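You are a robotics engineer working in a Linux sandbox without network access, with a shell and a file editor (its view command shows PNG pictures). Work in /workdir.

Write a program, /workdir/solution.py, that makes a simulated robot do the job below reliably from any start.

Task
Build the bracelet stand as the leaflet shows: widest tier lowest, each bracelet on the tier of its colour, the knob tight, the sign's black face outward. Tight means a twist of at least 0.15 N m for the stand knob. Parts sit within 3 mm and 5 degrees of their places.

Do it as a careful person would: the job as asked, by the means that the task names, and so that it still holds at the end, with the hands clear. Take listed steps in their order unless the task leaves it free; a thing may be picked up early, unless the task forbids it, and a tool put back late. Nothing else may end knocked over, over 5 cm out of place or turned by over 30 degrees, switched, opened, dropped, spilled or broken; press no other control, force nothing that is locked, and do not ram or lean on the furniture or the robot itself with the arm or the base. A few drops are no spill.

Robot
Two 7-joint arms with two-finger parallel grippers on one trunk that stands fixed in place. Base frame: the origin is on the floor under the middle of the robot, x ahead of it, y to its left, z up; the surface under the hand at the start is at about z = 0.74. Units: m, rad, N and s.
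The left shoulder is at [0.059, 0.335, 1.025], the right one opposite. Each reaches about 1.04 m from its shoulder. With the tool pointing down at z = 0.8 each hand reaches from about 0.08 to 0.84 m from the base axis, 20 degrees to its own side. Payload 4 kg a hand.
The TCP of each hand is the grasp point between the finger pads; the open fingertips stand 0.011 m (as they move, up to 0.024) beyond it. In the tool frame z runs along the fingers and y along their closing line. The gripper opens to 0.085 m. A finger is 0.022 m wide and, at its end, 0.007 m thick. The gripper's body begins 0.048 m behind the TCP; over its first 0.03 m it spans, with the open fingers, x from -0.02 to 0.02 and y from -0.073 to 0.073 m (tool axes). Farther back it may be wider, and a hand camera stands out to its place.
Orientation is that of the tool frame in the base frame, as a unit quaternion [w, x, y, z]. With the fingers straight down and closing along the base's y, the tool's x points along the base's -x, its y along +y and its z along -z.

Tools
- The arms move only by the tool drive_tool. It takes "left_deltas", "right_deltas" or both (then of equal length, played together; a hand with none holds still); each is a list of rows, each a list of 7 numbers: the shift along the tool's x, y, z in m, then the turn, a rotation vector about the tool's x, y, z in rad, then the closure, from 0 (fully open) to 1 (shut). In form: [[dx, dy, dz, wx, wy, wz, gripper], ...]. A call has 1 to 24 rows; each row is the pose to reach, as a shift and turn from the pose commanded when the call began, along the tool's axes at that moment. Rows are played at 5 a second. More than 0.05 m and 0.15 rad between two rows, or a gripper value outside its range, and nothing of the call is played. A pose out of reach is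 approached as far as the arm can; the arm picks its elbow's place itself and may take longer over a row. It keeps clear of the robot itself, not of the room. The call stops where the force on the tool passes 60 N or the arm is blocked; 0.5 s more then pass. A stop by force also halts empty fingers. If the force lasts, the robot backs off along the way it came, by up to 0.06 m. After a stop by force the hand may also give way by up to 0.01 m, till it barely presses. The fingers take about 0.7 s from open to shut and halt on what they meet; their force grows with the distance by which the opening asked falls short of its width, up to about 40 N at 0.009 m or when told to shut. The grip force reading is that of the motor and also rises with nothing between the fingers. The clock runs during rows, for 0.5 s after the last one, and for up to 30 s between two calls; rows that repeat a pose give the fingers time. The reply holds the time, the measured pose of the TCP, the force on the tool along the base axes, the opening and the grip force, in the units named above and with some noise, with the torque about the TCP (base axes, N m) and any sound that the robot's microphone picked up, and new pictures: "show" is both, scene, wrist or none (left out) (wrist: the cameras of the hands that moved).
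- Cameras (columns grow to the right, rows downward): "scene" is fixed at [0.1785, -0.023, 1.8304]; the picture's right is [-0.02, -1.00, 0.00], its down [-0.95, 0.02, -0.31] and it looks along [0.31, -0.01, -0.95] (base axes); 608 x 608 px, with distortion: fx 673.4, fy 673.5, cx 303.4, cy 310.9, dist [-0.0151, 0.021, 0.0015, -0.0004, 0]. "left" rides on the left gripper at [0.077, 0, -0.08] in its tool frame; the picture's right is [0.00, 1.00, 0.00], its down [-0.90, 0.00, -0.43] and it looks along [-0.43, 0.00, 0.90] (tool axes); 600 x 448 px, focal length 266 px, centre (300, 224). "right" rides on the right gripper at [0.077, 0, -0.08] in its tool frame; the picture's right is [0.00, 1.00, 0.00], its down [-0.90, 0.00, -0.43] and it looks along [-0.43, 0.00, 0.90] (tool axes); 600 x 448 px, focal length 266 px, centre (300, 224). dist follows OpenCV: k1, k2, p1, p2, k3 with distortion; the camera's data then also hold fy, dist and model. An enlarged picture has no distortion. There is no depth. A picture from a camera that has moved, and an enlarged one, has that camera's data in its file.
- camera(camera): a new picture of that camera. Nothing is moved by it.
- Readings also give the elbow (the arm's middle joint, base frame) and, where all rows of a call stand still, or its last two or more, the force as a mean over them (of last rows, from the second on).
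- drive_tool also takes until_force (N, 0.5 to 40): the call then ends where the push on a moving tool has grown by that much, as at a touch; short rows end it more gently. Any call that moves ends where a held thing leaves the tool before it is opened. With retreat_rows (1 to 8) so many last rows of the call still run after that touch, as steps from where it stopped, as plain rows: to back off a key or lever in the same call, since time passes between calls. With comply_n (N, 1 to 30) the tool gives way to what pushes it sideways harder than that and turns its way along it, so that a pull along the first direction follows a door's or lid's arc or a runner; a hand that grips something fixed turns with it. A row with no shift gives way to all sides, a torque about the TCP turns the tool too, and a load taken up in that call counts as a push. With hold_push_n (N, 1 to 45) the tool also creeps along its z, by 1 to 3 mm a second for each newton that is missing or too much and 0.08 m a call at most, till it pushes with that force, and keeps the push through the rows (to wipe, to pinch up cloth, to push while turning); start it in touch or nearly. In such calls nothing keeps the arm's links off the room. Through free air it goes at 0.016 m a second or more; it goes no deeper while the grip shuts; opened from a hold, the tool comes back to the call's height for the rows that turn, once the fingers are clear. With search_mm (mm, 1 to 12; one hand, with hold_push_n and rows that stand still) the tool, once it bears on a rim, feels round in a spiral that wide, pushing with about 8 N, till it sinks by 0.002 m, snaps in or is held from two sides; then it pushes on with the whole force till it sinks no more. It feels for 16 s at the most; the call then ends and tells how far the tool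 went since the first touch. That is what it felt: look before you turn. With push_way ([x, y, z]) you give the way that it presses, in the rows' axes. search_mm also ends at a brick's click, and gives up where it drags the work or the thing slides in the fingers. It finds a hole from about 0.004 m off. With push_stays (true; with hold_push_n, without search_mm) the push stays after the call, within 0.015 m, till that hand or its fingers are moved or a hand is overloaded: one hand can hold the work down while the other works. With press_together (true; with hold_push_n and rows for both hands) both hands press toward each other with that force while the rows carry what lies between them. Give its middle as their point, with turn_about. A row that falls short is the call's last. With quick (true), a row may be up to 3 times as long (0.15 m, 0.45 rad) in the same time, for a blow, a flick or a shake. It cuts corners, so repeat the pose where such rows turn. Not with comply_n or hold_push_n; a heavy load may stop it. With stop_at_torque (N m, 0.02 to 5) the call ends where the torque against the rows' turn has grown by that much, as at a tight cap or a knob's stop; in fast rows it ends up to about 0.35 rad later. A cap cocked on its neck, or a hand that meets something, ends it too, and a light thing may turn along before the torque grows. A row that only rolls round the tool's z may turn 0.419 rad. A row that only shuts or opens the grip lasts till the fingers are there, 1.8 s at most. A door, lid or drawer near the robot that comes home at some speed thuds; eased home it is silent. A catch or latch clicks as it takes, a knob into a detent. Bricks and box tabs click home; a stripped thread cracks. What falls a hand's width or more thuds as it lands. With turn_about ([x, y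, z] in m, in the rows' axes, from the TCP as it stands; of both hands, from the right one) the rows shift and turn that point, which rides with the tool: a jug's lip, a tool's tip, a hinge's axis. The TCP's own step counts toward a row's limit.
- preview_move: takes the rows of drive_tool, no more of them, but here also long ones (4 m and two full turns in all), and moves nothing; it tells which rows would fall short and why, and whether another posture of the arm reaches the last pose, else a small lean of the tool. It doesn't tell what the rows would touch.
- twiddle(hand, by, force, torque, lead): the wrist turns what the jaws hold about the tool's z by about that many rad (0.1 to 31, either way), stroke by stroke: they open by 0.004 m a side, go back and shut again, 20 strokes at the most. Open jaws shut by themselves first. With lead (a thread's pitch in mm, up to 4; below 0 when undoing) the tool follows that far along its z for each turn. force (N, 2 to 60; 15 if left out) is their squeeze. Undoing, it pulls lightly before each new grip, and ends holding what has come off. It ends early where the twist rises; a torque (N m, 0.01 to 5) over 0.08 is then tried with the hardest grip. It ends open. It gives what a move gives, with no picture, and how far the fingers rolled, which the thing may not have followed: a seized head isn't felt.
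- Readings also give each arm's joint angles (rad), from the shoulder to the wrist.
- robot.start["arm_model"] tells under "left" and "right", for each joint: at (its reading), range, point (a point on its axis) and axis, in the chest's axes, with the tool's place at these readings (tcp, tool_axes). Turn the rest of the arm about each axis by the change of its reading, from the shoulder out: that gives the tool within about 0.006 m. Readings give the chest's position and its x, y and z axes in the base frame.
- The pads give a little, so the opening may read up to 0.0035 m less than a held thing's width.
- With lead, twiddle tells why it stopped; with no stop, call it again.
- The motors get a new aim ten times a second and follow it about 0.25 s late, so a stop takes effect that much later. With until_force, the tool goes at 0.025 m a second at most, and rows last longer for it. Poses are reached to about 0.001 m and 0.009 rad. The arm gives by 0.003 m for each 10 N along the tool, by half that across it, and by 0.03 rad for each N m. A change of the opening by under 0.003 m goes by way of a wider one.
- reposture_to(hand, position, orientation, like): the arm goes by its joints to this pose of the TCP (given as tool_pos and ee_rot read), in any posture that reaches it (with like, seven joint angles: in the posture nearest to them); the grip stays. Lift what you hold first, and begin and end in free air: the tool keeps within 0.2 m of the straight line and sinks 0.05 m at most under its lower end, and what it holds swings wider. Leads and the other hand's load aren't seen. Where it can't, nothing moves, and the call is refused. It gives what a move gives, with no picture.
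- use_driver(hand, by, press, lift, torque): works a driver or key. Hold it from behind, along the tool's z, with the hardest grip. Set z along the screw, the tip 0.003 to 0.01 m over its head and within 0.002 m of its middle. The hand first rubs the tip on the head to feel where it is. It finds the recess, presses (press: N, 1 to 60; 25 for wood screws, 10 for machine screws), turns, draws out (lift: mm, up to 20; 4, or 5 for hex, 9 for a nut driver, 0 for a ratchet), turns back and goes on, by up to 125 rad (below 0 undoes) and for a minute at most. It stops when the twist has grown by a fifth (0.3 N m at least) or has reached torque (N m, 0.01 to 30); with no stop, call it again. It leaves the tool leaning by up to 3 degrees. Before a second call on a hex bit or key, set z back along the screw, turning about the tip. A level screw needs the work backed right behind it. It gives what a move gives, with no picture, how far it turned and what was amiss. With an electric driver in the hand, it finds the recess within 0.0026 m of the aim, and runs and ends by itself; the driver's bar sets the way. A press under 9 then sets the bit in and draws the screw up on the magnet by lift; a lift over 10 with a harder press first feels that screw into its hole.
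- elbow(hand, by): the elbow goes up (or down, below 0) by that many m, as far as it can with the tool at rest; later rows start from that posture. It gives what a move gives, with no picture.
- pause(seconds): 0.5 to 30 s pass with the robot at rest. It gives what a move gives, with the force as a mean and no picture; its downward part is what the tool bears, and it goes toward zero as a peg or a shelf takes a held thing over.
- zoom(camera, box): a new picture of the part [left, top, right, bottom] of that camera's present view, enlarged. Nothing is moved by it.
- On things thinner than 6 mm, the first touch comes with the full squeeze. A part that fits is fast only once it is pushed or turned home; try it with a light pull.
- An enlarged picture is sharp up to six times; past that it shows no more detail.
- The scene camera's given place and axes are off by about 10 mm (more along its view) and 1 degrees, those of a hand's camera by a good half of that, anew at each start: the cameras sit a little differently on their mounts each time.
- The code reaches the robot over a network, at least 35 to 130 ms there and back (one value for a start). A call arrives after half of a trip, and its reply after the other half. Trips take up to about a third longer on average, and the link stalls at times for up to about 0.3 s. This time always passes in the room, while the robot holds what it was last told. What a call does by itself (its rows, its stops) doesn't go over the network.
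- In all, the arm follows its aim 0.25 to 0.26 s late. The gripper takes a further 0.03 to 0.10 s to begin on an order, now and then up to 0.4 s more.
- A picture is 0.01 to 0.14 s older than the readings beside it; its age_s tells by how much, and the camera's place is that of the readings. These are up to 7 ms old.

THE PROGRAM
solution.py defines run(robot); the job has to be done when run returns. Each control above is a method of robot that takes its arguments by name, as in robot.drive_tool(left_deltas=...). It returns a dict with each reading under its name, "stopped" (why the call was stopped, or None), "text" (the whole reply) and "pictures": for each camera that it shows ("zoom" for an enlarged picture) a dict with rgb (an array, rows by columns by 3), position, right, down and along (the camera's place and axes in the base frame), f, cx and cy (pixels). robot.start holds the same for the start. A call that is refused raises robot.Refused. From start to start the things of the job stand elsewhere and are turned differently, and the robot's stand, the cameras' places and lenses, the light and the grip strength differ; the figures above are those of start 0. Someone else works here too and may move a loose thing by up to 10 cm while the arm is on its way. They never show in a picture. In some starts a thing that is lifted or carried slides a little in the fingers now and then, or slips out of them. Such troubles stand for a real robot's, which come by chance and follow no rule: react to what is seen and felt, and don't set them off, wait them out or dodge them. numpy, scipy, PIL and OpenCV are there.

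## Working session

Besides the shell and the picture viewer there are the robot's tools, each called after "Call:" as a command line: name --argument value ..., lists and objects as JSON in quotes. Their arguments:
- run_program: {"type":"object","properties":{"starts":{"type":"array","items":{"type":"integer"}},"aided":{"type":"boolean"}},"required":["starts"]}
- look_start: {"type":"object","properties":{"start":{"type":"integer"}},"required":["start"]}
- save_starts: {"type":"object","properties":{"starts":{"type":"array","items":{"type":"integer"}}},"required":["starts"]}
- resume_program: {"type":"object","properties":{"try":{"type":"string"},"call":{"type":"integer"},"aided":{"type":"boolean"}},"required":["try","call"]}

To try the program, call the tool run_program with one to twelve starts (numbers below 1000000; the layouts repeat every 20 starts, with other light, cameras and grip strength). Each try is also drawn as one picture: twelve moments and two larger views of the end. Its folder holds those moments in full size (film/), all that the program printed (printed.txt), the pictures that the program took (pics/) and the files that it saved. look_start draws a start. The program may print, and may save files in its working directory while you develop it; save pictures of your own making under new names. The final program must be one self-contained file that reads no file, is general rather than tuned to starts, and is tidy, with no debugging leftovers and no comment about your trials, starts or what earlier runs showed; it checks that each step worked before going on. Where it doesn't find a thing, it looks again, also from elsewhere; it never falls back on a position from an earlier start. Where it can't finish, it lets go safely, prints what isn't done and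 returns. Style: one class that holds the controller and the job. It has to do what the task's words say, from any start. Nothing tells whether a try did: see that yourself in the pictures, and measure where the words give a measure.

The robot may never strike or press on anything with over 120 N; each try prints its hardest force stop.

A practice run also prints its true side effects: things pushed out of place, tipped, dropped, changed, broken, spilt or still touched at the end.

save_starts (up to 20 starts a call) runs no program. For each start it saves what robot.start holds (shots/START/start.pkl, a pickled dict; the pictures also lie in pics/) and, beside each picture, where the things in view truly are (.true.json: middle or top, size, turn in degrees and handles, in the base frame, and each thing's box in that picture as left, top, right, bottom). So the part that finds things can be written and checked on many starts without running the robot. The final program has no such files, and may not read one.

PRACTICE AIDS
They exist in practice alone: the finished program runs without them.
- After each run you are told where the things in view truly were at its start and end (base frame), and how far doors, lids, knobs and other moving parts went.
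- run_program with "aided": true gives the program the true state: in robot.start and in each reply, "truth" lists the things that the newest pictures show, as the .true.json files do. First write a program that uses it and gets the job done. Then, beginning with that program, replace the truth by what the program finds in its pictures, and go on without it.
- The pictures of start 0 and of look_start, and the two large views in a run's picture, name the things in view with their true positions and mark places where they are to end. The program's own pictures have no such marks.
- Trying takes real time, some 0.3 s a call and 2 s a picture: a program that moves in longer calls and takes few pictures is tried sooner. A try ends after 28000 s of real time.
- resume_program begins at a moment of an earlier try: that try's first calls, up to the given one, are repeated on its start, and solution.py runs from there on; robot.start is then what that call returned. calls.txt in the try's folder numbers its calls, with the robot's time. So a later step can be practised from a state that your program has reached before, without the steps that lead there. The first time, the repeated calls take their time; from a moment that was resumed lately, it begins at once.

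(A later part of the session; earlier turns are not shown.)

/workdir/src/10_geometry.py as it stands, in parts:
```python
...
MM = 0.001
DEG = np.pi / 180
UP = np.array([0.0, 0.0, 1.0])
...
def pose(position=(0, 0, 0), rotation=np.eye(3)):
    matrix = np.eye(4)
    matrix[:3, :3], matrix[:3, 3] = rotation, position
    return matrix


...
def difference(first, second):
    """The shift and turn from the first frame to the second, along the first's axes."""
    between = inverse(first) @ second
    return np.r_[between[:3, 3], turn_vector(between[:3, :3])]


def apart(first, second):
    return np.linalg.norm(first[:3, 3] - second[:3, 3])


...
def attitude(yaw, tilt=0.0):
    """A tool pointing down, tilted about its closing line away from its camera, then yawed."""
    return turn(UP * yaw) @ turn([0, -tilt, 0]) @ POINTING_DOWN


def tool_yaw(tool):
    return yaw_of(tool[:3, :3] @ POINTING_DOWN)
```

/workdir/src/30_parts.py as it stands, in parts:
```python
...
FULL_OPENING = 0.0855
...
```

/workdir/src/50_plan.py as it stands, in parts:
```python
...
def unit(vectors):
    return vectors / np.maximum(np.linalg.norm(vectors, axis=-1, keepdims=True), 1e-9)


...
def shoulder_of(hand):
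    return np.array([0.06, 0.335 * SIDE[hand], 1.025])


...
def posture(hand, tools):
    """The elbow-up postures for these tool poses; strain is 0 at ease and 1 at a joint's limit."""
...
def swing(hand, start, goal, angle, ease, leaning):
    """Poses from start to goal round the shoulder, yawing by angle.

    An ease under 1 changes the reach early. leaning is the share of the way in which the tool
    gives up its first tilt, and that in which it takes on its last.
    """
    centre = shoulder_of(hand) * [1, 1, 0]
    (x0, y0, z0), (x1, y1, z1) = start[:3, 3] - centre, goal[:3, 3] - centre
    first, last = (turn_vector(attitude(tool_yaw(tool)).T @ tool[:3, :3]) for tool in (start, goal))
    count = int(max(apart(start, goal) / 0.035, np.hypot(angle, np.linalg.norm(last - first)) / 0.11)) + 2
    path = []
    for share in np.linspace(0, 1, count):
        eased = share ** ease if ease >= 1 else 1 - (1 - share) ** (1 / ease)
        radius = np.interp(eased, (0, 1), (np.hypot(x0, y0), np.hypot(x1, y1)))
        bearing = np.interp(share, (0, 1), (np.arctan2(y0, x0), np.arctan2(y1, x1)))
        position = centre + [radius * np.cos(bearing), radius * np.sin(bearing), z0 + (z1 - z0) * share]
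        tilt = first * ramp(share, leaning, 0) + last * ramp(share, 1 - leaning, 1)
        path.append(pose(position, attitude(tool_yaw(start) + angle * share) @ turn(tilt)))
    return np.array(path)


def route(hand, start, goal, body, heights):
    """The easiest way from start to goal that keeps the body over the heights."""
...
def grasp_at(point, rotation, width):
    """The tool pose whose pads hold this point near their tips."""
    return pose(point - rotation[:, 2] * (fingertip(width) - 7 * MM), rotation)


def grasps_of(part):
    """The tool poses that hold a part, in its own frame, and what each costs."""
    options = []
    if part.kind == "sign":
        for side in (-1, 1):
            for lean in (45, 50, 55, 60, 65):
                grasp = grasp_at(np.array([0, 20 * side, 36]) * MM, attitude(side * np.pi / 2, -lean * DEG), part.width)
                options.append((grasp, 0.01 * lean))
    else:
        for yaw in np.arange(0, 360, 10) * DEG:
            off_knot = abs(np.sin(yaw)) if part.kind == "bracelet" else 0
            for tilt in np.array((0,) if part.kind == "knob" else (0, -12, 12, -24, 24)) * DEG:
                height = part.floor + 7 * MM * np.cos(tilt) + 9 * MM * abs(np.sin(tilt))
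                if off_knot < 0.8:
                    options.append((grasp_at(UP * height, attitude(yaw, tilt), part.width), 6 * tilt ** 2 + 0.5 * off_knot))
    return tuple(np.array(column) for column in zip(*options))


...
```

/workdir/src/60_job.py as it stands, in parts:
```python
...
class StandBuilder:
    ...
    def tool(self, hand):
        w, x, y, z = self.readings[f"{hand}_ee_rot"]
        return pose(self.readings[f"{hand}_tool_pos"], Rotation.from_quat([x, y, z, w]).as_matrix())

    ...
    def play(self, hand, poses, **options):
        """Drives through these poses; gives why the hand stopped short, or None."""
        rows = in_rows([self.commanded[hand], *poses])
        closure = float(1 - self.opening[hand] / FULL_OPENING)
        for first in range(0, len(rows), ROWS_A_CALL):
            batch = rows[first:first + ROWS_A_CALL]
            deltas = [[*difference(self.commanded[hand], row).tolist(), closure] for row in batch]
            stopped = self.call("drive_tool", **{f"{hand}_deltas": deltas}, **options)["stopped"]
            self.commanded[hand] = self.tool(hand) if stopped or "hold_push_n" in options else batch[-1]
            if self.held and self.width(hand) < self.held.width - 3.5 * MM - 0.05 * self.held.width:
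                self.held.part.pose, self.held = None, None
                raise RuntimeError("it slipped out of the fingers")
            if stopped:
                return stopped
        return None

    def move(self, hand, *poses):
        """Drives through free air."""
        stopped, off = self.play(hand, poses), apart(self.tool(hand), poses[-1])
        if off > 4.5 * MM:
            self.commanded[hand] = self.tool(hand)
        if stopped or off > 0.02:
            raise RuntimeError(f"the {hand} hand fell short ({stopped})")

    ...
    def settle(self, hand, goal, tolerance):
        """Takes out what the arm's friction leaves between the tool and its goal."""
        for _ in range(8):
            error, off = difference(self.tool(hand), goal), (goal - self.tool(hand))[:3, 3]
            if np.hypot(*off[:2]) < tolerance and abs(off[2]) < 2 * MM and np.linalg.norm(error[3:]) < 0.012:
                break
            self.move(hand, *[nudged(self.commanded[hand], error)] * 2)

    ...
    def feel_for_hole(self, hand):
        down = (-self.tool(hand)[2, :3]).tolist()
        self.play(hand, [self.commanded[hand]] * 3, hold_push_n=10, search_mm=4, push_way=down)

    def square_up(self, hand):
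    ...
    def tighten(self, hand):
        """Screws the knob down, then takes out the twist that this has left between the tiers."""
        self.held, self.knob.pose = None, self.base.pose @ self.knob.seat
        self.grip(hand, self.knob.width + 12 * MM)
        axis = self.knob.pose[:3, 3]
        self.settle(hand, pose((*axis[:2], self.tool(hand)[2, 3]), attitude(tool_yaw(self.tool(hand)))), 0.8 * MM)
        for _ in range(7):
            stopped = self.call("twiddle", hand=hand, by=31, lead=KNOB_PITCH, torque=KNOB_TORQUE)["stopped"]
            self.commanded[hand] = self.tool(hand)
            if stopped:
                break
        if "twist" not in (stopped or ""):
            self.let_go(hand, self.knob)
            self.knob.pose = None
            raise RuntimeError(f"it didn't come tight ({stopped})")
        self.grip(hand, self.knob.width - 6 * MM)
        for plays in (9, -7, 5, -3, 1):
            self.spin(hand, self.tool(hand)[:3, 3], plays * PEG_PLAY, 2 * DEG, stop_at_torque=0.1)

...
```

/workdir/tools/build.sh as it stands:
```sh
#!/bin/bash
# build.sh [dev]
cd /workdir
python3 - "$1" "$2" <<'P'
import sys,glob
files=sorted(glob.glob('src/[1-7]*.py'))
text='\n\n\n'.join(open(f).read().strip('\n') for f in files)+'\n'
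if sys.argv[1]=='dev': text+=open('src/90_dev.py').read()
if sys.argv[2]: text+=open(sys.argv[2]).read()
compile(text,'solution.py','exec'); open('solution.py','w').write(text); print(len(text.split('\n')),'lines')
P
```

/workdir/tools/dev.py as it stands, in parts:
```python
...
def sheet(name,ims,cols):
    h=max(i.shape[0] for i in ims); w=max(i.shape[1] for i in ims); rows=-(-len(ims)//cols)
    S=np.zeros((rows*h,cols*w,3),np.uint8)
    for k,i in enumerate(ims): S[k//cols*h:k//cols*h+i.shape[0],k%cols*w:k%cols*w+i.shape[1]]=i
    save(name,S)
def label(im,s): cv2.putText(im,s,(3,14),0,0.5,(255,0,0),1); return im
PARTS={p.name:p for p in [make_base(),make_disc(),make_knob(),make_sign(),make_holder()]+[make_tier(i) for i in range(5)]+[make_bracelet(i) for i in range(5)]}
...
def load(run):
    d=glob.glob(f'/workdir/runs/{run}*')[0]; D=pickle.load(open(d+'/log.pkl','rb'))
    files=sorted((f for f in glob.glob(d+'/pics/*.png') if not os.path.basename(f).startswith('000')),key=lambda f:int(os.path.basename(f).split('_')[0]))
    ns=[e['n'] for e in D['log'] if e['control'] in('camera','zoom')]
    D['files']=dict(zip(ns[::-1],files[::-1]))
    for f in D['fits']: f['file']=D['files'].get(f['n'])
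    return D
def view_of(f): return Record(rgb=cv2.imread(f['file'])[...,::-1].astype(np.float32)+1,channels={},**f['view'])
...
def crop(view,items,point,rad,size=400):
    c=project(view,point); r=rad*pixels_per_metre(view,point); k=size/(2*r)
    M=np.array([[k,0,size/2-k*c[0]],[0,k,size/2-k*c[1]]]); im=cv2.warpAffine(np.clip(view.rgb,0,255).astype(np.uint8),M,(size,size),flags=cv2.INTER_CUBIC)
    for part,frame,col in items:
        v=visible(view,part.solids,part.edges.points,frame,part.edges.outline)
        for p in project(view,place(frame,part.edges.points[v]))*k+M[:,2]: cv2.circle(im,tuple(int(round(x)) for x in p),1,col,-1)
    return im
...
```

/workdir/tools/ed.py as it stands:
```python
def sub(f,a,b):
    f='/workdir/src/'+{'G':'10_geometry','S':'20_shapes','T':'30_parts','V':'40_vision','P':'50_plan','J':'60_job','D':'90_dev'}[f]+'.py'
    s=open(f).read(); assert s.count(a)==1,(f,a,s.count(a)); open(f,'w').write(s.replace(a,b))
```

```bash
cd /workdir && python3 - <<'E'
exec(open('/workdir/tools/ed.py').read())
sub('J','''        closure = float(1 - self.opening[hand] / FULL_OPENING)
''','''        closure, pressing = float(1 - self.opening[hand] / FULL_OPENING), "hold_push_n" in options
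        if pressing:
            options["push_way"] = (-self.tool(hand)[2, :3]).tolist()
''')
sub('J','''            self.commanded[hand] = self.tool(hand) if stopped or "hold_push_n" in options else batch[-1]
''','''            off = np.linalg.norm(difference(self.tool(hand), batch[-1]).reshape(2, 3), axis=1)
            self.commanded[hand] = self.tool(hand) if stopped or pressing or any(off > (4.5 * MM, 0.04)) else batch[-1]
''')
sub('J','''        stopped, off = self.play(hand, poses), apart(self.tool(hand), poses[-1])
        if off > 4.5 * MM:
            self.commanded[hand] = self.tool(hand)
        if stopped or off > 0.02:
''','''        stopped = self.play(hand, poses)
        if stopped or np.abs(difference(self.tool(hand), poses[-1]) * np.repeat((1, 0.2), 3)).max() > 0.02:
''')
sub('J','''        down = (-self.tool(hand)[2, :3]).tolist()
        self.play(hand, [self.commanded[hand]] * 3, hold_push_n=10, search_mm=4, push_way=down)
''','''        self.play(hand, [self.commanded[hand]] * 3, hold_push_n=10, search_mm=4)
''')
sub('J','''        axis = self.knob.pose[:3, 3]
        self.settle(hand, pose((*axis[:2], self.tool(hand)[2, 3]), attitude(tool_yaw(self.tool(hand)))), 0.8 * MM)
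''','''        pads = self.knob.pose[:3, 3] + UP * 17 * MM
        self.settle(hand, grasp_at(pads, attitude(tool_yaw(self.tool(hand))), self.knob.width), 0.8 * MM)
''')
sub('P','''            for tilt in np.array((0,) if part.kind == "knob" else (0, -12, 12, -24, 24)) * DEG:
''','''            for tilt in np.array((0, -12, 12, -24, 24)) * DEG:
''')
sub('P','''attitude(yaw, tilt), part.width), 6 * tilt ** 2 + 0.5 * off_knot))''','''attitude(yaw, tilt), part.width),
                                    (20 if part.kind == "knob" else 6) * tilt ** 2 + 0.5 * off_knot))''')
sub('P','''    return np.array(path)


def route''','''    path = np.array(path)
    arm = posture(hand, path[1:-1]).wrist - shoulder_of(hand)
    stretch = np.linalg.norm(arm, axis=1, keepdims=True)
    path[1:-1, :2, 3] += unit(arm[:, :2]) * (np.clip(stretch, 0.31, 0.7) - stretch)
    return path


def route''')
E
python3 tools/plancheck.py 19 knob | tail -3 & python3 tools/plancheck.py 18 tier | tail -3; wait; tools/build.sh dev
```

```text
     [0.57 0.12 1.06] y110 l0 st0.65 r-0.6 e0;
     [0.55 0.13 1.06] y109 l0 st0.63 r-0.6 e0;
19 knob left yaw 118 lean 0 seat -135 legs 0.0 23.0 1.6 1.6 23.7 0.0 crowd v0 t0.5 p0 view 135/17
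18 pink tier left yaw 108 lean 12 seat 90 legs 0.5 0.9 0.3 0.3 0.4 0.0 crowd v0 t0 p0 view -120/17
1523 lines
```

Call:
run_program --starts '[4,5,6,7,8,9,10,11,12,13,18,19]' --aided true

```text
start 4: the program ran to its end; ended at 1276 s after 532 calls; force stops 0; side effects: none; picture: runs/013_start4/film.png
truly, at the start (base frame, m): stand base middle [0.413, -0.097, 0.757], turned 90.0 degrees; purple tier middle [0.298, 0.22, 0.761], turned 0.0 degrees; purple sample bracelet middle [0.423, -0.482, 0.749], turned 175.0 degrees; teal tier middle [0.44, -0.3, 0.761], turned -1.0 degrees; teal sample bracelet middle [0.269, -0.127, 0.749], turned 73.0 degrees; yellow tier middle [0.366, 0.042, 0.761], turned -71.0 degrees; yellow sample bracelet middle [0.293, -0.3, 0.749], turned 94.0 degrees; pink tier middle [0.285, -0.442, 0.761], turned -157.0 degrees; pink sample bracelet middle [0.411, 0.201, 0.749], turned 85.0 degrees; white tier middle [0.575, 0.183, 0.771], turned 67.0 degrees; white sample bracelet middle [0.544, -0.435, 0.749], turned -153.0 degrees; top disc middle [0.575, -0.321, 0.749], turned 15.0 degrees; size sign middle [0.558, -0.025, 0.77], turned -90.0 degrees; stand knob middle [0.496, -0.213, 0.75], turned 6.0 degrees; red buckle socket middle [0.521, -0.573, 0.746], turned -175.0 degrees; thumb nut middle [0.613, -0.58, 0.747], turned -90.0 degrees
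truly, at the end (base frame, m): stand base middle [0.413, -0.097, 0.757], turned 90.0 degrees; purple tier middle [0.394, -0.097, 0.785], turned -2.0 degrees; teal tier middle [0.394, -0.098, 0.818], turned -2.0 degrees; yellow tier middle [0.394, -0.097, 0.851], turned -91.0 degrees; yellow sample bracelet middle [0.389, -0.097, 0.848], turned 176.0 degrees; pink tier middle [0.394, -0.098, 0.884], turned 178.0 degrees; pink sample bracelet middle [0.393, -0.098, 0.881], turned 173.0 degrees; white tier middle [0.393, -0.097, 0.927], turned 88.0 degrees; white sample bracelet middle [0.39, -0.098, 0.914], turned 174.0 degrees; top disc middle [0.394, -0.098, 0.938], turned 40.0 degrees; size sign middle [0.558, -0.025, 0.77], turned -90.0 degrees; stand knob middle [0.393, -0.097, 0.957], turned -31.0 degrees; red buckle socket middle [0.521, -0.573, 0.746], turned -175.0 degrees
teal tier: it isn't where it was seen
pink tier: it isn't where it was seen
white tier: it isn't where it was seen
top disc: it isn't where it was seen
knob: it slipped out of the fingers
knob: it doesn't show in its place
knob: the fingers didn't close on it
knob: it isn't where it was seen
Stopped: gave up on the knob. Not done: knob, sign

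start 5: the program ran to its end; ended at 1292 s after 562 calls; force stops 0; side effects: none; picture: runs/013_start5/film.png
truly, at the start (base frame, m): stand base middle [0.494, -0.05, 0.757], turned -90.0 degrees; purple tier middle [0.402, 0.214, 0.761], turned -126.0 degrees; purple sample bracelet middle [0.522, -0.323, 0.749], turned 132.0 degrees; teal tier middle [0.541, -0.192, 0.761], turned -81.0 degrees; teal sample bracelet middle [0.36, 0.065, 0.749], turned -89.0 degrees; yellow tier middle [0.571, 0.102, 0.761], turned 51.0 degrees; yellow sample bracelet middle [0.361, -0.196, 0.749], turned -176.0 degrees; pink tier middle [0.378, -0.333, 0.761], turned 32.0 degrees; pink sample bracelet middle [0.537, 0.236, 0.749], turned 89.0 degrees; white tier middle [0.651, 0.268, 0.771], turned -47.0 degrees; white sample bracelet middle [0.662, -0.28, 0.749], turned -88.0 degrees; top disc middle [0.666, -0.168, 0.749], turned 104.0 degrees; size sign middle [0.658, 0.025, 0.77], turned -90.0 degrees; stand knob middle [0.703, -0.059, 0.75], turned 74.0 degrees; red buckle socket middle [0.621, -0.523, 0.746], turned -175.0 degrees; bracelet stand leaflet middle [0.887, -0.09, 0.873], turned -101.0 degrees
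truly, at the end (base frame, m): stand base middle [0.494, -0.05, 0.757], turned -90.0 degrees; purple tier middle [0.513, -0.05, 0.785], turned -92.0 degrees; purple sample bracelet middle [0.514, -0.051, 0.782], turned -5.0 degrees; teal tier middle [0.513, -0.05, 0.818], turned -92.0 degrees; teal sample bracelet middle [0.515, -0.05, 0.815], turned -2.0 degrees; yellow tier middle [0.513, -0.05, 0.851], turned 88.0 degrees; yellow sample bracelet middle [0.516, -0.051, 0.848], turned 0.0 degrees; pink tier middle [0.514, -0.05, 0.884], turned -2.0 degrees; pink sample bracelet middle [0.516, -0.05, 0.881], turned -3.0 degrees; white tier middle [0.514, -0.05, 0.927], turned -92.0 degrees; white sample bracelet middle [0.517, -0.049, 0.914], turned -1.0 degrees; top disc middle [0.514, -0.049, 0.938], turned 116.0 degrees; size sign middle [0.658, 0.023, 0.775], turned -90.0 degrees; stand knob middle [0.514, -0.05, 0.957], turned 71.0 degrees
white tier: it isn't where it was seen
sign: it won't go into its place
sign: it has been moved
sign: it has been moved
sign: it has been moved
Stopped: gave up on the sign. Not done: sign

start 6: the program ran to its end; ended at 1184 s after 507 calls; force stops 0; side effects: none; picture: runs/013_start6/film.png
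truly, at the start (base frame, m): stand base middle [0.318, 0.046, 0.757], turned 94.0 degrees; purple tier middle [0.291, 0.348, 0.761], turned -86.0 degrees; purple sample bracelet middle [0.418, -0.242, 0.749], turned 123.0 degrees; teal tier middle [0.44, -0.091, 0.761], turned -90.0 degrees; teal sample bracelet middle [0.303, 0.199, 0.749], turned 1.0 degrees; yellow tier middle [0.446, 0.232, 0.761], turned -63.0 degrees; yellow sample bracelet middle [0.275, -0.123, 0.749], turned -128.0 degrees; pink tier middle [0.247, -0.316, 0.761], turned -127.0 degrees; pink sample bracelet middle [0.437, 0.381, 0.749], turned 116.0 degrees; white tier middle [0.584, 0.338, 0.771], turned 120.0 degrees; white sample bracelet middle [0.635, -0.253, 0.749], turned -3.0 degrees; top disc middle [0.556, 0.013, 0.749], turned 83.0 degrees; size sign middle [0.558, 0.125, 0.77], turned -90.0 degrees; stand knob middle [0.571, -0.179, 0.75], turned 114.0 degrees; bracelet stand leaflet middle [0.782, 0.143, 0.873], turned -85.0 degrees
truly, at the end (base frame, m): stand base middle [0.318, 0.046, 0.757], turned 94.0 degrees; purple tier middle [0.299, 0.045, 0.785], turned -88.0 degrees; teal tier middle [0.299, 0.044, 0.818], turned -87.0 degrees; yellow tier middle [0.299, 0.044, 0.851], turned -86.0 degrees; yellow sample bracelet middle [0.297, 0.045, 0.848], turned 180.0 degrees; pink tier middle [0.299, 0.044, 0.884], turned -86.0 degrees; pink sample bracelet middle [0.295, 0.044, 0.881], turned 177.0 degrees; white tier middle [0.299, 0.044, 0.927], turned 94.0 degrees; white sample bracelet middle [0.297, 0.044, 0.914], turned 175.0 degrees; top disc middle [0.299, 0.043, 0.938], turned 49.0 degrees; size sign middle [0.381, 0.05, 0.778], turned 94.0 degrees; stand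 knob middle [0.299, 0.044, 0.957], turned 83.0 degrees; red buckle socket middle [0.521, -0.423, 0.746], turned -175.0 degrees; cuff loom bed middle [0.555, -0.7, 0.761], turned -90.0 degrees; long post middle [0.621, -0.515, 0.77], turned -95.0 degrees
knob: the stand isn't where it was
knob: it has been moved
The stand is built.

start 7: the program ran to its end; ended at 1260 s after 493 calls; force stops 0; side effects: cuff tail was pushed out of place; picture: runs/013_start7/film.png
truly, at the start (base frame, m): stand base middle [0.394, -0.1, 0.757], turned -90.0 degrees; purple tier middle [0.352, 0.186, 0.761], turned 104.0 degrees; purple sample bracelet middle [0.427, -0.402, 0.749], turned 72.0 degrees; teal tier middle [0.458, -0.238, 0.761], turned -94.0 degrees; teal sample bracelet middle [0.225, -0.105, 0.749], turned -13.0 degrees; yellow tier middle [0.443, 0.038, 0.761], turned 109.0 degrees; yellow sample bracelet middle [0.324, -0.235, 0.749], turned -155.0 degrees; pink tier middle [0.277, -0.436, 0.761], turned 173.0 degrees; pink sample bracelet middle [0.309, 0.031, 0.749], turned -7.0 degrees; white tier middle [0.546, 0.21, 0.771], turned -125.0 degrees; white sample bracelet middle [0.61, -0.393, 0.749], turned -118.0 degrees; top disc middle [0.597, -0.258, 0.749], turned 92.0 degrees; size sign middle [0.558, -0.025, 0.77], turned -90.0 degrees; stand knob middle [0.533, -0.13, 0.75], turned 8.0 degrees; red buckle socket middle [0.521, -0.573, 0.746], turned -175.0 degrees; thumb nut middle [0.613, -0.58, 0.747], turned -90.0 degrees
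truly, at the end (base frame, m): stand base middle [0.394, -0.1, 0.757], turned -90.0 degrees; purple tier middle [0.413, -0.1, 0.785], turned 88.0 degrees; teal tier middle [0.413, -0.1, 0.818], turned -92.0 degrees; yellow tier middle [0.414, -0.1, 0.851], turned 87.0 degrees; pink tier middle [0.414, -0.099, 0.884], turned 178.0 degrees; white tier middle [0.414, -0.099, 0.927], turned 178.0 degrees; white sample bracelet middle [0.417, -0.099, 0.914], turned -2.0 degrees; top disc middle [0.413, -0.099, 0.938], turned 119.0 degrees; size sign middle [0.558, -0.025, 0.77], turned -90.0 degrees; stand knob middle [0.414, -0.099, 0.957], turned 1.0 degrees; red buckle socket middle [0.521, -0.573, 0.746], turned -175.0 degrees
knob: it doesn't show in its place
knob: the fingers didn't close on it
knob: the fingers didn't close on it
knob: it won't go into its place
Stopped: gave up on the knob. Not done: knob, sign

start 8: the program ran to its end; ended at 1155 s after 538 calls; force stops 0; side effects: cuff nut0 was pushed out of place; picture: runs/013_start8/film.png
truly, at the start (base frame, m): stand base middle [0.444, -0.05, 0.757], turned -90.0 degrees; purple tier middle [0.431, 0.15, 0.761], turned 68.0 degrees; purple sample bracelet middle [0.494, -0.389, 0.749], turned -162.0 degrees; teal tier middle [0.476, -0.25, 0.761], turned -103.0 degrees; teal sample bracelet middle [0.296, -0.02, 0.749], turned -77.0 degrees; yellow tier middle [0.722, 0.274, 0.761], turned -108.0 degrees; yellow sample bracelet middle [0.329, -0.213, 0.749], turned 82.0 degrees; pink tier middle [0.336, -0.349, 0.761], turned 88.0 degrees; pink sample bracelet middle [0.595, 0.321, 0.749], turned 168.0 degrees; white tier middle [0.576, 0.203, 0.771], turned -173.0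 degrees; white sample bracelet middle [0.645, -0.293, 0.749], turned 56.0 degrees; top disc middle [0.645, -0.141, 0.749], turned -3.0 degrees; size sign middle [0.608, 0.025, 0.77], turned -90.0 degrees; stand knob middle [0.561, -0.079, 0.75], turned 111.0 degrees; red buckle socket middle [0.571, -0.523, 0.746], turned -175.0 degrees; thumb nut middle [0.663, -0.53, 0.747], turned -90.0 degrees
truly, at the end (base frame, m): stand base middle [0.444, -0.05, 0.757], turned -90.0 degrees; purple tier middle [0.463, -0.05, 0.785], turned 90.0 degrees; teal tier middle [0.463, -0.05, 0.818], turned -88.0 degrees; yellow tier middle [0.463, -0.05, 0.851], turned -176.0 degrees; pink tier middle [0.463, -0.05, 0.884], turned 95.0 degrees; white tier middle [0.463, -0.05, 0.927], turned -174.0 degrees; top disc middle [0.463, -0.05, 0.938], turned 12.0 degrees; size sign middle [0.608, 0.025, 0.77], turned -90.0 degrees; stand knob middle [0.564, -0.077, 0.75], turned 121.0 degrees; red buckle socket middle [0.571, -0.523, 0.746], turned -175.0 degrees
knob: the fingers didn't close on it
knob: the fingers didn't close on it
knob: it didn't come tight (the grip shut on nothing)
knob: it won't go into its place
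Stopped: gave up on the knob. Not done: knob, sign

start 9: the program ran to its end; ended at 698 s after 325 calls; force stops 0; side effects: none; picture: runs/013_start9/film.png
truly, at the start (base frame, m): stand base middle [0.394, -0.15, 0.757], turned -90.0 degrees; purple tier middle [0.306, 0.225, 0.761], turned 147.0 degrees; purple sample bracelet middle [0.469, -0.521, 0.749], turned -120.0 degrees; teal tier middle [0.436, -0.304, 0.761], turned -148.0 degrees; teal sample bracelet middle [0.273, 0.037, 0.749], turned -45.0 degrees; yellow tier middle [0.452, 0.005, 0.761], turned 0.0 degrees; yellow sample bracelet middle [0.282, -0.288, 0.749], turned -96.0 degrees; pink tier middle [0.32, -0.475, 0.761], turned 116.0 degrees; pink sample bracelet middle [0.464, 0.134, 0.749], turned 71.0 degrees; white tier middle [0.659, 0.145, 0.771], turned 36.0 degrees; white sample bracelet middle [0.606, -0.474, 0.749], turned 22.0 degrees; top disc middle [0.568, -0.305, 0.749], turned 90.0 degrees; size sign middle [0.558, -0.075, 0.77], turned -90.0 degrees; stand knob middle [0.556, -0.2, 0.75], turned 24.0 degrees; red buckle socket middle [0.521, -0.623, 0.746], turned -175.0 degrees; bracelet stand leaflet middle [0.731, -0.16, 0.873], turned -88.0 degrees
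truly, at the end (base frame, m): stand base middle [0.394, -0.15, 0.757], turned -90.0 degrees; purple tier middle [0.413, -0.15, 0.785], turned 90.0 degrees; teal tier middle [0.412, -0.15, 0.818], turned -90.0 degrees; yellow tier middle [0.412, -0.15, 0.851], turned 1.0 degrees; pink tier middle [0.412, -0.15, 0.884], turned -179.0 degrees; pink sample bracelet middle [0.413, -0.15, 0.881], turned 1.0 degrees; white tier middle [0.659, 0.145, 0.771], turned 36.0 degrees; white sample bracelet middle [0.606, -0.474, 0.749], turned 22.0 degrees; top disc middle [0.568, -0.305, 0.749], turned 90.0 degrees; size sign middle [0.558, -0.075, 0.77], turned -90.0 degrees; stand knob middle [0.556, -0.2, 0.75], turned 24.0 degrees; red buckle socket middle [0.521, -0.623, 0.746], turned -175.0 degrees
pink bracelet: the fingers didn't close on it
pink bracelet: it isn't where it was seen
pink bracelet: it isn't where it was seen
pink bracelet: it isn't where it was seen
Stopped: gave up on the pink bracelet. Not done: pink bracelet, white tier, white bracelet, top disc, knob, sign

start 10: the program ran to its end; ended at 970 s after 452 calls; force stops 0; side effects: none; picture: runs/013_start10/film.png
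truly, at the start (base frame, m): stand base middle [0.494, 0.0, 0.757], turned -90.0 degrees; purple tier middle [0.403, 0.302, 0.761], turned 50.0 degrees; purple sample bracelet middle [0.541, -0.289, 0.749], turned 131.0 degrees; teal tier middle [0.526, -0.148, 0.761], turned -91.0 degrees; teal sample bracelet middle [0.422, 0.161, 0.749], turned 89.0 degrees; yellow tier middle [0.553, 0.171, 0.761], turned -86.0 degrees; yellow sample bracelet middle [0.344, -0.171, 0.749], turned -21.0 degrees; pink tier middle [0.39, -0.391, 0.761], turned 93.0 degrees; pink sample bracelet middle [0.554, 0.306, 0.749], turned 53.0 degrees; white tier middle [0.684, 0.251, 0.771], turned 116.0 degrees; white sample bracelet middle [0.678, -0.291, 0.749], turned 118.0 degrees; top disc middle [0.674, -0.089, 0.749], turned 67.0 degrees; size sign middle [0.658, 0.075, 0.77], turned -90.0 degrees; stand knob middle [0.359, -0.034, 0.75], turned -5.0 degrees; red buckle socket middle [0.621, -0.473, 0.746], turned -175.0 degrees; bracelet stand leaflet middle [0.871, 0.001, 0.873], turned -92.0 degrees
truly, at the end (base frame, m): stand base middle [0.494, 0.0, 0.757], turned -90.0 degrees; purple tier middle [0.513, 0.0, 0.785], turned 1.0 degrees; teal tier middle [0.513, 0.0, 0.818], turned -88.0 degrees; teal sample bracelet middle [0.514, -0.001, 0.815], turned -3.0 degrees; yellow tier middle [0.513, 0.0, 0.851], turned -87.0 degrees; yellow sample bracelet middle [0.516, -0.002, 0.848], turned -2.0 degrees; pink tier middle [0.513, 0.0, 0.884], turned 93.0 degrees; white tier middle [0.513, 0.0, 0.927], turned 94.0 degrees; top disc middle [0.513, 0.0, 0.938], turned 86.0 degrees; size sign middle [0.658, 0.075, 0.77], turned -90.0 degrees; stand knob middle [0.533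, 0.112, 0.753], turned 67.0 degrees
knob: it didn't come tight (the jaws are shut, and hold nothing)
knob: it can't be measured
knob: it can't be measured
knob: it can't be measured
Stopped: gave up on the knob. Not done: knob, sign

start 11: the program ran to its end; ended at 1181 s after 493 calls; force stops 0; side effects: none; picture: runs/013_start11/film.png
truly, at the start (base frame, m): stand base middle [0.399, -0.109, 0.757], turned -93.0 degrees; purple tier middle [0.273, 0.102, 0.761], turned -148.0 degrees; purple sample bracelet middle [0.44, -0.395, 0.749], turned 129.0 degrees; teal tier middle [0.443, -0.25, 0.761], turned -86.0 degrees; teal sample bracelet middle [0.251, -0.099, 0.749], turned 173.0 degrees; yellow tier middle [0.456, 0.061, 0.761], turned -87.0 degrees; yellow sample bracelet middle [0.296, -0.325, 0.749], turned -12.0 degrees; pink tier middle [0.282, -0.454, 0.761], turned 16.0 degrees; pink sample bracelet middle [0.435, 0.221, 0.749], turned 99.0 degrees; white tier middle [0.648, 0.227, 0.771], turned -87.0 degrees; white sample bracelet middle [0.578, -0.409, 0.749], turned 137.0 degrees; top disc middle [0.586, -0.291, 0.749], turned -91.0 degrees; size sign middle [0.558, -0.025, 0.77], turned -90.0 degrees; stand knob middle [0.569, -0.118, 0.75], turned -18.0 degrees; red buckle socket middle [0.521, -0.573, 0.746], turned -175.0 degrees
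truly, at the end (base frame, m): stand base middle [0.399, -0.109, 0.757], turned -93.0 degrees; purple tier middle [0.418, -0.11, 0.785], turned 175.0 degrees; teal tier middle [0.418, -0.11, 0.818], turned -94.0 degrees; yellow tier middle [0.418, -0.11, 0.851], turned -94.0 degrees; yellow sample bracelet middle [0.42, -0.111, 0.848], turned -5.0 degrees; pink tier middle [0.418, -0.11, 0.884], turned 86.0 degrees; pink sample bracelet middle [0.42, -0.111, 0.881], turned -5.0 degrees; white tier middle [0.418, -0.111, 0.927], turned -94.0 degrees; white sample bracelet middle [0.419, -0.111, 0.914], turned -8.0 degrees; top disc middle [0.417, -0.11, 0.938], turned -62.0 degrees; size sign middle [0.335, -0.106, 0.778], turned -93.0 degrees; stand knob middle [0.418, -0.111, 0.957], turned -31.0 degrees; red buckle socket middle [0.521, -0.573, 0.746], turned -175.0 degrees
left camera: its views of the tiers disagree
The stand is built.

start 12: the program ran to its end; ended at 1075 s after 450 calls; force stops 0; side effects: none; picture: runs/013_start12/film.png
truly, at the start (base frame, m): stand base middle [0.36, -0.106, 0.757], turned -87.0 degrees; purple tier middle [0.293, 0.248, 0.761], turned 126.0 degrees; purple sample bracelet middle [0.416, -0.381, 0.749], turned 131.0 degrees; teal tier middle [0.402, -0.25, 0.761], turned -90.0 degrees; teal sample bracelet middle [0.282, 0.069, 0.749], turned 69.0 degrees; yellow tier middle [0.414, 0.059, 0.761], turned -97.0 degrees; yellow sample bracelet middle [0.276, -0.246, 0.749], turned 136.0 degrees; pink tier middle [0.268, -0.435, 0.761], turned 75.0 degrees; pink sample bracelet middle [0.524, 0.201, 0.749], turned -126.0 degrees; white tier middle [0.689, 0.209, 0.771], turned 102.0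 degrees; white sample bracelet middle [0.543, -0.428, 0.749], turned -107.0 degrees; top disc middle [0.587, -0.271, 0.749], turned 173.0 degrees; size sign middle [0.558, -0.025, 0.77], turned -90.0 degrees; stand knob middle [0.594, -0.181, 0.75], turned 126.0 degrees; bracelet stand leaflet middle [0.783, -0.096, 0.873], turned -100.0 degrees; red buckle socket middle [0.521, -0.573, 0.746], turned -175.0 degrees
truly, at the end (base frame, m): stand base middle [0.36, -0.106, 0.757], turned -87.0 degrees; purple tier middle [0.379, -0.105, 0.785], turned 91.0 degrees; teal tier middle [0.379, -0.105, 0.818], turned -88.0 degrees; yellow tier middle [0.38, -0.105, 0.851], turned -88.0 degrees; yellow sample bracelet middle [0.384, -0.105, 0.848], turned 2.0 degrees; pink tier middle [0.38, -0.105, 0.884], turned 92.0 degrees; pink sample bracelet middle [0.382, -0.107, 0.881], turned 1.0 degrees; white tier middle [0.38, -0.105, 0.927], turned 92.0 degrees; white sample bracelet middle [0.382, -0.104, 0.914], turned 2.0 degrees; top disc middle [0.379, -0.105, 0.938], turned -155.0 degrees; size sign middle [0.296, -0.109, 0.778], turned -88.0 degrees; stand knob middle [0.38, -0.105, 0.957], turned 123.0 degrees; red buckle socket middle [0.521, -0.573, 0.746], turned -175.0 degrees
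The stand is built.

start 13: the program ran to its end; ended at 1290 s after 522 calls; force stops 0; side effects: none; picture: runs/013_start13/film.png
truly, at the start (base frame, m): stand base middle [0.41, 0.001, 0.757], turned -98.0 degrees; purple tier middle [0.324, 0.283, 0.761], turned 91.0 degrees; purple sample bracelet middle [0.426, -0.272, 0.749], turned 146.0 degrees; teal tier middle [0.443, -0.15, 0.761], turned -86.0 degrees; teal sample bracelet middle [0.249, 0.1, 0.749], turned -166.0 degrees; yellow tier middle [0.445, 0.159, 0.761], turned -97.0 degrees; yellow sample bracelet middle [0.226, -0.11, 0.749], turned 125.0 degrees; pink tier middle [0.279, -0.244, 0.761], turned 23.0 degrees; pink sample bracelet middle [0.458, 0.329, 0.749], turned 96.0 degrees; white tier middle [0.576, 0.236, 0.771], turned -30.0 degrees; white sample bracelet middle [0.66, -0.242, 0.749], turned -162.0 degrees; top disc middle [0.556, -0.131, 0.749], turned -5.0 degrees; size sign middle [0.558, 0.075, 0.77], turned -90.0 degrees; stand knob middle [0.276, -0.008, 0.75], turned -27.0 degrees; red buckle socket middle [0.521, -0.473, 0.746], turned -175.0 degrees; bracelet stand leaflet middle [0.774, 0.108, 0.873], turned -86.0 degrees
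truly, at the end (base frame, m): stand base middle [0.41, 0.001, 0.757], turned -99.0 degrees; purple tier middle [0.429, -0.002, 0.785], turned 79.0 degrees; teal tier middle [0.429, -0.001, 0.818], turned -101.0 degrees; yellow tier middle [0.43, -0.001, 0.851], turned -100.0 degrees; pink tier middle [0.43, -0.001, 0.884], turned 79.0 degrees; white tier middle [0.43, -0.001, 0.927], turned -11.0 degrees; top disc middle [0.43, -0.001, 0.938], turned 11.0 degrees; size sign middle [0.558, 0.075, 0.77], turned -90.0 degrees; stand knob middle [0.43, -0.001, 0.957], turned -73.0 degrees; red buckle socket middle [0.521, -0.473, 0.746], turned -175.0 degrees; long post middle [0.621, -0.565, 0.77], turned -95.0 degrees
knob: it doesn't show in its place
knob: the fingers didn't close on it
knob: the fingers didn't close on it
knob: it won't go into its place
Stopped: gave up on the knob. Not done: knob, sign

start 18: the program ran to its end; ended at 1153 s after 460 calls; force stops 0; side effects: cuff nut0 was pushed out of place; picture: runs/013_start18/film.png
truly, at the start (base frame, m): stand base middle [0.402, -0.052, 0.757], turned -90.0 degrees; purple tier middle [0.301, 0.254, 0.761], turned 22.0 degrees; purple sample bracelet middle [0.434, -0.403, 0.749], turned -101.0 degrees; teal tier middle [0.449, -0.204, 0.761], turned -91.0 degrees; teal sample bracelet middle [0.238, -0.065, 0.749], turned 167.0 degrees; yellow tier middle [0.468, 0.12, 0.761], turned -82.0 degrees; yellow sample bracelet middle [0.31, -0.196, 0.749], turned -6.0 degrees; pink tier middle [0.301, -0.373, 0.761], turned 58.0 degrees; pink sample bracelet middle [0.445, 0.281, 0.749], turned 109.0 degrees; white tier middle [0.592, 0.273, 0.771], turned 150.0 degrees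; white sample bracelet middle [0.687, -0.312, 0.749], turned 20.0 degrees; top disc middle [0.596, -0.182, 0.749], turned 89.0 degrees; size sign middle [0.558, 0.025, 0.77], turned -90.0 degrees; stand knob middle [0.61, 0.075, 0.75], turned 28.0 degrees; bracelet stand leaflet middle [0.784, 0.012, 0.873], turned -92.0 degrees
truly, at the end (base frame, m): stand base middle [0.402, -0.052, 0.757], turned -90.0 degrees; purple tier middle [0.421, -0.051, 0.785], turned -2.0 degrees; teal tier middle [0.421, -0.051, 0.818], turned -91.0 degrees; yellow tier middle [0.421, -0.051, 0.851], turned -90.0 degrees; pink tier middle [0.421, -0.052, 0.884], turned 89.0 degrees; white tier middle [0.421, -0.051, 0.927], turned 89.0 degrees; white sample bracelet middle [0.423, -0.051, 0.914], turned -3.0 degrees; top disc middle [0.421, -0.051, 0.938], turned 95.0 degrees; size sign middle [0.558, 0.025, 0.77], turned -90.0 degrees; stand knob middle [0.421, -0.051, 0.957], turned 52.0 degrees; red buckle socket middle [0.521, -0.523, 0.746], turned -175.0 degrees
knob: it doesn't show in its place
knob: it slipped out of the fingers
knob: it can't be measured
knob: the fingers didn't close on it
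Stopped: gave up on the knob. Not done: knob, sign

start 19: the program ran to its end; ended at 1436 s after 546 calls; force stops 0; side effects: none; picture: runs/013_start19/film.png
truly, at the start (base frame, m): stand base middle [0.557, 0.057, 0.757], turned -86.0 degrees; purple tier middle [0.437, 0.372, 0.761], turned 23.0 degrees; purple sample bracelet middle [0.591, -0.222, 0.749], turned 89.0 degrees; teal tier middle [0.581, -0.084, 0.761], turned 86.0 degrees; teal sample bracelet middle [0.4, 0.125, 0.749], turned 173.0 degrees; yellow tier middle [0.526, 0.217, 0.761], turned -94.0 degrees; yellow sample bracelet middle [0.424, -0.128, 0.749], turned 17.0 degrees; pink tier middle [0.453, -0.286, 0.761], turned -172.0 degrees; pink sample bracelet middle [0.631, 0.374, 0.749], turned 7.0 degrees; white tier middle [0.82, 0.37, 0.771], turned 81.0 degrees; white sample bracelet middle [0.716, -0.288, 0.749], turned 170.0 degrees; top disc middle [0.722, -0.093, 0.749], turned 12.0 degrees; size sign middle [0.708, 0.125, 0.77], turned -90.0 degrees; stand knob middle [0.708, 0.043, 0.75], turned -122.0 degrees
truly, at the end (base frame, m): stand base middle [0.557, 0.057, 0.757], turned -86.0 degrees; purple tier middle [0.576, 0.058, 0.785], turned 2.0 degrees; teal tier middle [0.576, 0.058, 0.818], turned 92.0 degrees; yellow tier middle [0.576, 0.058, 0.851], turned -88.0 degrees; pink tier middle [0.577, 0.059, 0.884], turned -179.0 degrees; pink sample bracelet middle [0.579, 0.057, 0.881], turned -2.0 degrees; white tier middle [0.577, 0.059, 0.927], turned 1.0 degrees; white sample bracelet middle [0.578, 0.059, 0.914], turned 2.0 degrees; top disc middle [0.576, 0.058, 0.938], turned 20.0 degrees; size sign middle [0.708, 0.125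, 0.77], turned -90.0 degrees; stand knob middle [0.577, 0.059, 0.957], turned 123.0 degrees
knob: it doesn't show in its place
knob: it won't go into its place
knob: the fingers didn't close on it
knob: it won't go into its place
Stopped: gave up on the knob. Not done: knob, sign
```

```bash
cd /workdir && cat > tools/summ.sh <<'E'
#!/bin/bash
# summ.sh RUN : errors and odd replies
for d in /workdir/runs/$1*; do echo "--- $(basename $d) $(grep 'end cpu' $d/dev.txt | cut -c1-60)"; grep -E '!!|REFUSED|says|== .* False' $d/dev.txt | grep -v -E 'fingers rolled.*strokes: [0-9]+$|first touch|torque asked' | cut -c1-${2:-170}; done
E
chmod +x tools/summ.sh; tools/summ.sh 013
```

```text
--- 013_start10  452  969.6 end cpu 234 real 1819
 135  287.9    drive_tool says: stopped in row 6 (right hand): the torque grew by the amount asked; the commanded pose is now the measured one
 193  393.6    drive_tool says: stopped in row 8 (left hand): the torque grew by the amount asked; the commanded pose is now the measured one
 252  504.8    drive_tool says: stopped in row 8 (right hand): the torque grew by the amount asked; the commanded pose is now the measured one
 418  862.3    drive_tool says: heard: thud
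 421  866.7    twiddle says: fingers rolled: 0.0 | strokes: 0 | stopped: the jaws are shut, and hold nothing
 423  869.0 !! tighten it didn't come tight (the jaws are shut, and hold nothing)
 432  896.1 !! measure it can't be measured
 441  926.7 !! measure it can't be measured
 442  930.3    drive_tool says: right hand out of reach, approached as far as the arm can: row 6 (row 6: joint 4, 6 at its end (1 is at the shoulder); short by 0.023 m an
 450  960.4 !! measure it can't be measured
--- 013_start11  493 1180.6 end cpu 220 real 2254
  30   82.5 !! calibrate its views of the tiers disagree
 338  698.9    drive_tool says: stopped in row 8 (left hand): the torque grew by the amount asked; the commanded pose is now the measured one
--- 013_start12  450 1075.0 end cpu 205 real 2058
--- 013_start13  522 1290.0 end cpu 244 real 2624
 173  362.8 inspect == teal bracelet False seen [2.0 -0.1 -1.3] [-0.1 0.4 4.0] TRUE off seat [1.1 -0.9 -0.2] yaw 1 tilt 0; base [429 -2]
 212  428.2    drive_tool says: stopped in row 7 (left hand): the torque grew by the amount asked; the commanded pose is now the measured one
 213  430.1    drive_tool says: stopped in row 6 (left hand): the torque grew by the amount asked; the commanded pose is now the measured one
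 433 1040.8 !! inspect it doesn't show in its place
 449 1078.4 !! pick the fingers didn't close on it
 465 1110.8 !! pick the fingers didn't close on it
 515 1273.6 !! insert it won't go into its place
--- 013_start18  460 1153.4 end cpu 226 real 2194
  78  185.9    drive_tool says: stopped in row 4 (right hand): the torque grew by the amount asked; the commanded pose is now the measured one
  79  187.5    drive_tool says: stopped in row 5 (right hand): the torque grew by the amount asked; the commanded pose is now the measured one
 199  415.8    drive_tool says: stopped in row 4 (right hand): the torque grew by the amount asked; the commanded pose is now the measured one
 200  418.7    drive_tool says: stopped in row 8 (right hand): the torque grew by the amount asked; the commanded pose is now the measured one
 416 1046.1 !! inspect it doesn't show in its place
 433 1085.9    drive_tool says: heard: thud | stopped in row 17 (right hand): the held thing left the tool; the commanded pose is now the measured one
 433 1085.9 !! play it slipped out of the fingers
 441 1109.8 !! measure it can't be measured
 458 1146.5 !! pick the fingers didn't close on it
--- 013_start19  546 1435.7 end cpu 245 real 2926
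 140  284.1    drive_tool says: left hand out of reach, approached as far as the arm can: row 5 (row 5: joint 6 at its end (1 is at the shoulder); short by 0.012 m and 0.
 411 1017.7 !! inspect it doesn't show in its place
 464 1185.3 !! insert it won't go into its place
 470 1198.1    drive_tool says: right hand out of reach, approached as far as the arm can: row 5 (row 5: joint 4 at its end (1 is at the shoulder); short by 0.014 m and 0
 486 1236.7 !! pick the fingers didn't close on it
 487 1239.6    drive_tool says: right hand out of reach, approached as far as the arm can: row 6 (row 6: joint 4 at its end (1 is at the shoulder); short by 0.034 m and 0
 539 1413.3 !! insert it won't go into its place
 545 1426.4    drive_tool says: right hand out of reach, approached as far as the arm can: row 6 (row 6: joint 4 at its end (1 is at the shoulder); short by 0.04 m and 0.
--- 013_start4  532 1275.8 end cpu 255 real 2320
  86  195.2    drive_tool says: stopped in row 4 (right hand): the torque grew by the amount asked; the commanded pose is now the measured one
 127  265.9 inspect == purple bracelet False seen [1.2 -1.5 -1.0] [-0.0 0.1 -4.2] TRUE off seat [1.8 -0.8 -0.2] yaw -4 tilt 0; base [394 -97]
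 150  308.2 !! measure it isn't where it was seen
 176  360.1    drive_tool says: stopped in row 5 (left hand): the torque grew by the amount asked; the commanded pose is now the measured one
 236  474.2    drive_tool says: stopped in row 6 (right hand): the torque grew by the amount asked; the commanded pose is now the measured one
 280  561.7 !! measure it isn't where it was seen
 307  618.3    drive_tool says: stopped in row 6 (left hand): the torque grew by the amount asked; the commanded pose is now the measured one
 350  704.8 !! measure it isn't where it was seen
 420  855.4 !! measure it isn't where it was seen
 463  938.9 !! play it slipped out of the fingers
 464  940.0    drive_tool says: stopped in row 3 (right hand): the held thing left the tool; the commanded pose is now the measured one
 507 1211.2 !! inspect it doesn't show in its place
 523 1246.8 !! pick the fingers didn't close on it
 530 1268.2 !! measure it isn't where it was seen
 531 1271.5    drive_tool says: right hand out of reach, approached as far as the arm can: row 5 (row 5: joint 6 at its end (1 is at the shoulder); short by 0.01 m and 0.
--- 013_start5  562 1292.1 end cpu 264 real 2455
 164  348.3 inspect == teal bracelet False seen [-0.3 0.3 -1.0] [0.1 -0.0 4.2] TRUE off seat [-2.2 -0.1 -0.2] yaw 3 tilt 0; base [513 -50]
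 300  605.5 !! measure it isn't where it was seen
 519 1175.3 !! insert it won't go into its place
 536 1217.7 !! pick it has been moved
 548 1251.3 !! pick it has been moved
 560 1285.6 !! pick it has been moved
--- 013_start6  507 1184.2 end cpu 232 real 2294
 137  286.9    drive_tool says: stopped in row 5 (left hand): the torque grew by the amount asked; the commanded pose is now the measured one
 196  400.0    drive_tool says: stopped in row 8 (left hand): the torque grew by the amount asked; the commanded pose is now the measured one
 395  773.6 !! measure_stand the stand isn't where it was
 410  810.6 !! pick it has been moved
--- 013_start7  493 1259.8 end cpu 236 real 2503
 403 1012.4 !! inspect it doesn't show in its place
 419 1046.5 !! pick the fingers didn't close on it
 435 1078.8 !! pick the fingers didn't close on it
 486 1242.5 !! insert it won't go into its place
--- 013_start8  538 1154.8 end cpu 245 real 2212
 230  441.2 inspect == yellow bracelet False seen [1.1 1.4 0.7] [-0.1 0.0 4.1] TRUE off seat [-0.2 0.9 -0.2] yaw 3 tilt 0; base [463 -50]
 412  769.7 !! pick the fingers didn't close on it
 413  772.0    drive_tool says: right hand out of reach, approached as far as the arm can: row 7 (row 7: joint 6 at its end (1 is at the shoulder); short by 0.018 m and 0
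 429  803.6 !! pick the fingers didn't close on it
 430  806.6    drive_tool says: right hand out of reach, approached as far as the arm can: row 7 (row 7: joint 6 at its end (1 is at the shoulder); short by 0.014 m and 0
 455  919.3    twiddle says: fingers rolled: 14.835 | strokes: 5 | stopped: the grip shut on nothing
 457  921.4 !! tighten it didn't come tight (the grip shut on nothing)
 532 1133.5 !! insert it won't go into its place
 537 1145.1    drive_tool says: left hand out of reach, approached as far as the arm can: row 7 (row 7: joint 4, 6 at its end (1 is at the shoulder); short by 0.04 m and 
--- 013_start9  325  698.3 end cpu 183 real 1261
 292  602.4 inspect == pink bracelet False seen [-0.6 1.0 -1.0] [0.0 -0.1 79.9] TRUE off seat [-1.2 0.0 -0.2] yaw -1 tilt 0; base [413 -150]
 300  615.5 !! pick the fingers didn't close on it
 308  640.1 !! measure it isn't where it was seen
 315  663.0 !! measure it isn't where it was seen
 323  688.1 !! measure it isn't where it was seen
```

```bash
cd /workdir && cat > /tmp/a.py <<'E'
exec(open('/workdir/tools/dev.py').read())
ims=[]
for r in (4,5,6,7,11,12,13,18,19):
    D=load('013_start%d/'%r if False else '013_start%d'%r) if r!=1 else None
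    tw=[e['n'] for e in D['log'] if e['control']=='twiddle'][-1]
    f=[f for f in D['fits'] if f['part']=='knob' and f['n']>tw][0]
    v=view_of(f); ims.append(label(crop(v,[(PARTS['knob'],f['found'],(255,0,0))],f['found'][:3,3]+UP*.01,0.035,300),'%d %.2f dz%.1f'%(r,f['share'],(f['found']-f['start'])[2,3]*1e3)))
sheet('/tmp/a.png',ims,5)
E
python3 /tmp/a.py; grep -h -E 'fit knob|plan knob|start_thread|measure knob|survey|set_down|measure_held' runs/013_start8/dev.txt | awk '$1>395' | cut -c1-150 | head -20
```

```text
 400  744.8 survey off: [('knob', 459)] clutter 3241
 400  744.8 plan knob: right yaw -80 lean 0 seat 60
 404  759.6    fit knob pic 404 share 0.60 moved [-1.5 0.2 0.0] err[101.5 -450.8 -0.2] yaw-6.0 tilt 0/0
 404  759.6 measure knob err[101.5 -450.8 -0.2] yaw-6.0 tilt 0/0
 404  759.6 plan knob: right yaw -100 lean 0 seat 60
 407  764.0    fit knob pic 407 share 0.62 moved [0.6 0.2 -0.0] err[102.2 -450.6 -0.2] yaw-6.0 tilt 0/0
 416  777.6 survey off: [('knob', 462)] clutter 3235
 416  777.6 plan knob: right yaw -70 lean 0 seat 60
 420  792.2    fit knob pic 420 share 0.58 moved [-0.5 0.4 0.0] err[101.1 -450.4 -0.2] yaw-6.0 tilt 0/0
 420  792.2 measure knob err[101.1 -450.4 -0.2] yaw-6.0 tilt 0/0
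 420  792.2 plan knob: right yaw -100 lean 0 seat 60
 423  796.5    fit knob pic 423 share 0.68 moved [0.8 0.1 -0.0] err[101.8 -450.3 -0.2] yaw-6.0 tilt 0/0
 433  812.8 survey off: [('knob', 458)] clutter 3227
 433  812.8 plan knob: right yaw -80 lean 0 seat 60
 437  827.5    fit knob pic 437 share 0.59 moved [0.3 0.6 0.0] err[99.3 -450.4 -0.2] yaw-6.0 tilt 0/0
 437  827.5 measure knob err[99.3 -450.4 -0.2] yaw-6.0 tilt 0/0
 437  827.5 plan knob: right yaw -100 lean 0 seat 60
 440  832.5    fit knob pic 440 share 0.71 moved [0.5 0.2 -0.0] err[99.8 -450.2 -0.2] yaw-6.0 tilt 0/0
 447  842.9    fit knob pic 447 share 0.60 moved [0.0 0.0 -0.1] err[-38.9 -23.2 284.1] yaw-5.9 tilt 0/0
 447  842.9 measure_held local [-0.1 0.0 28.6] lean 0.2
```

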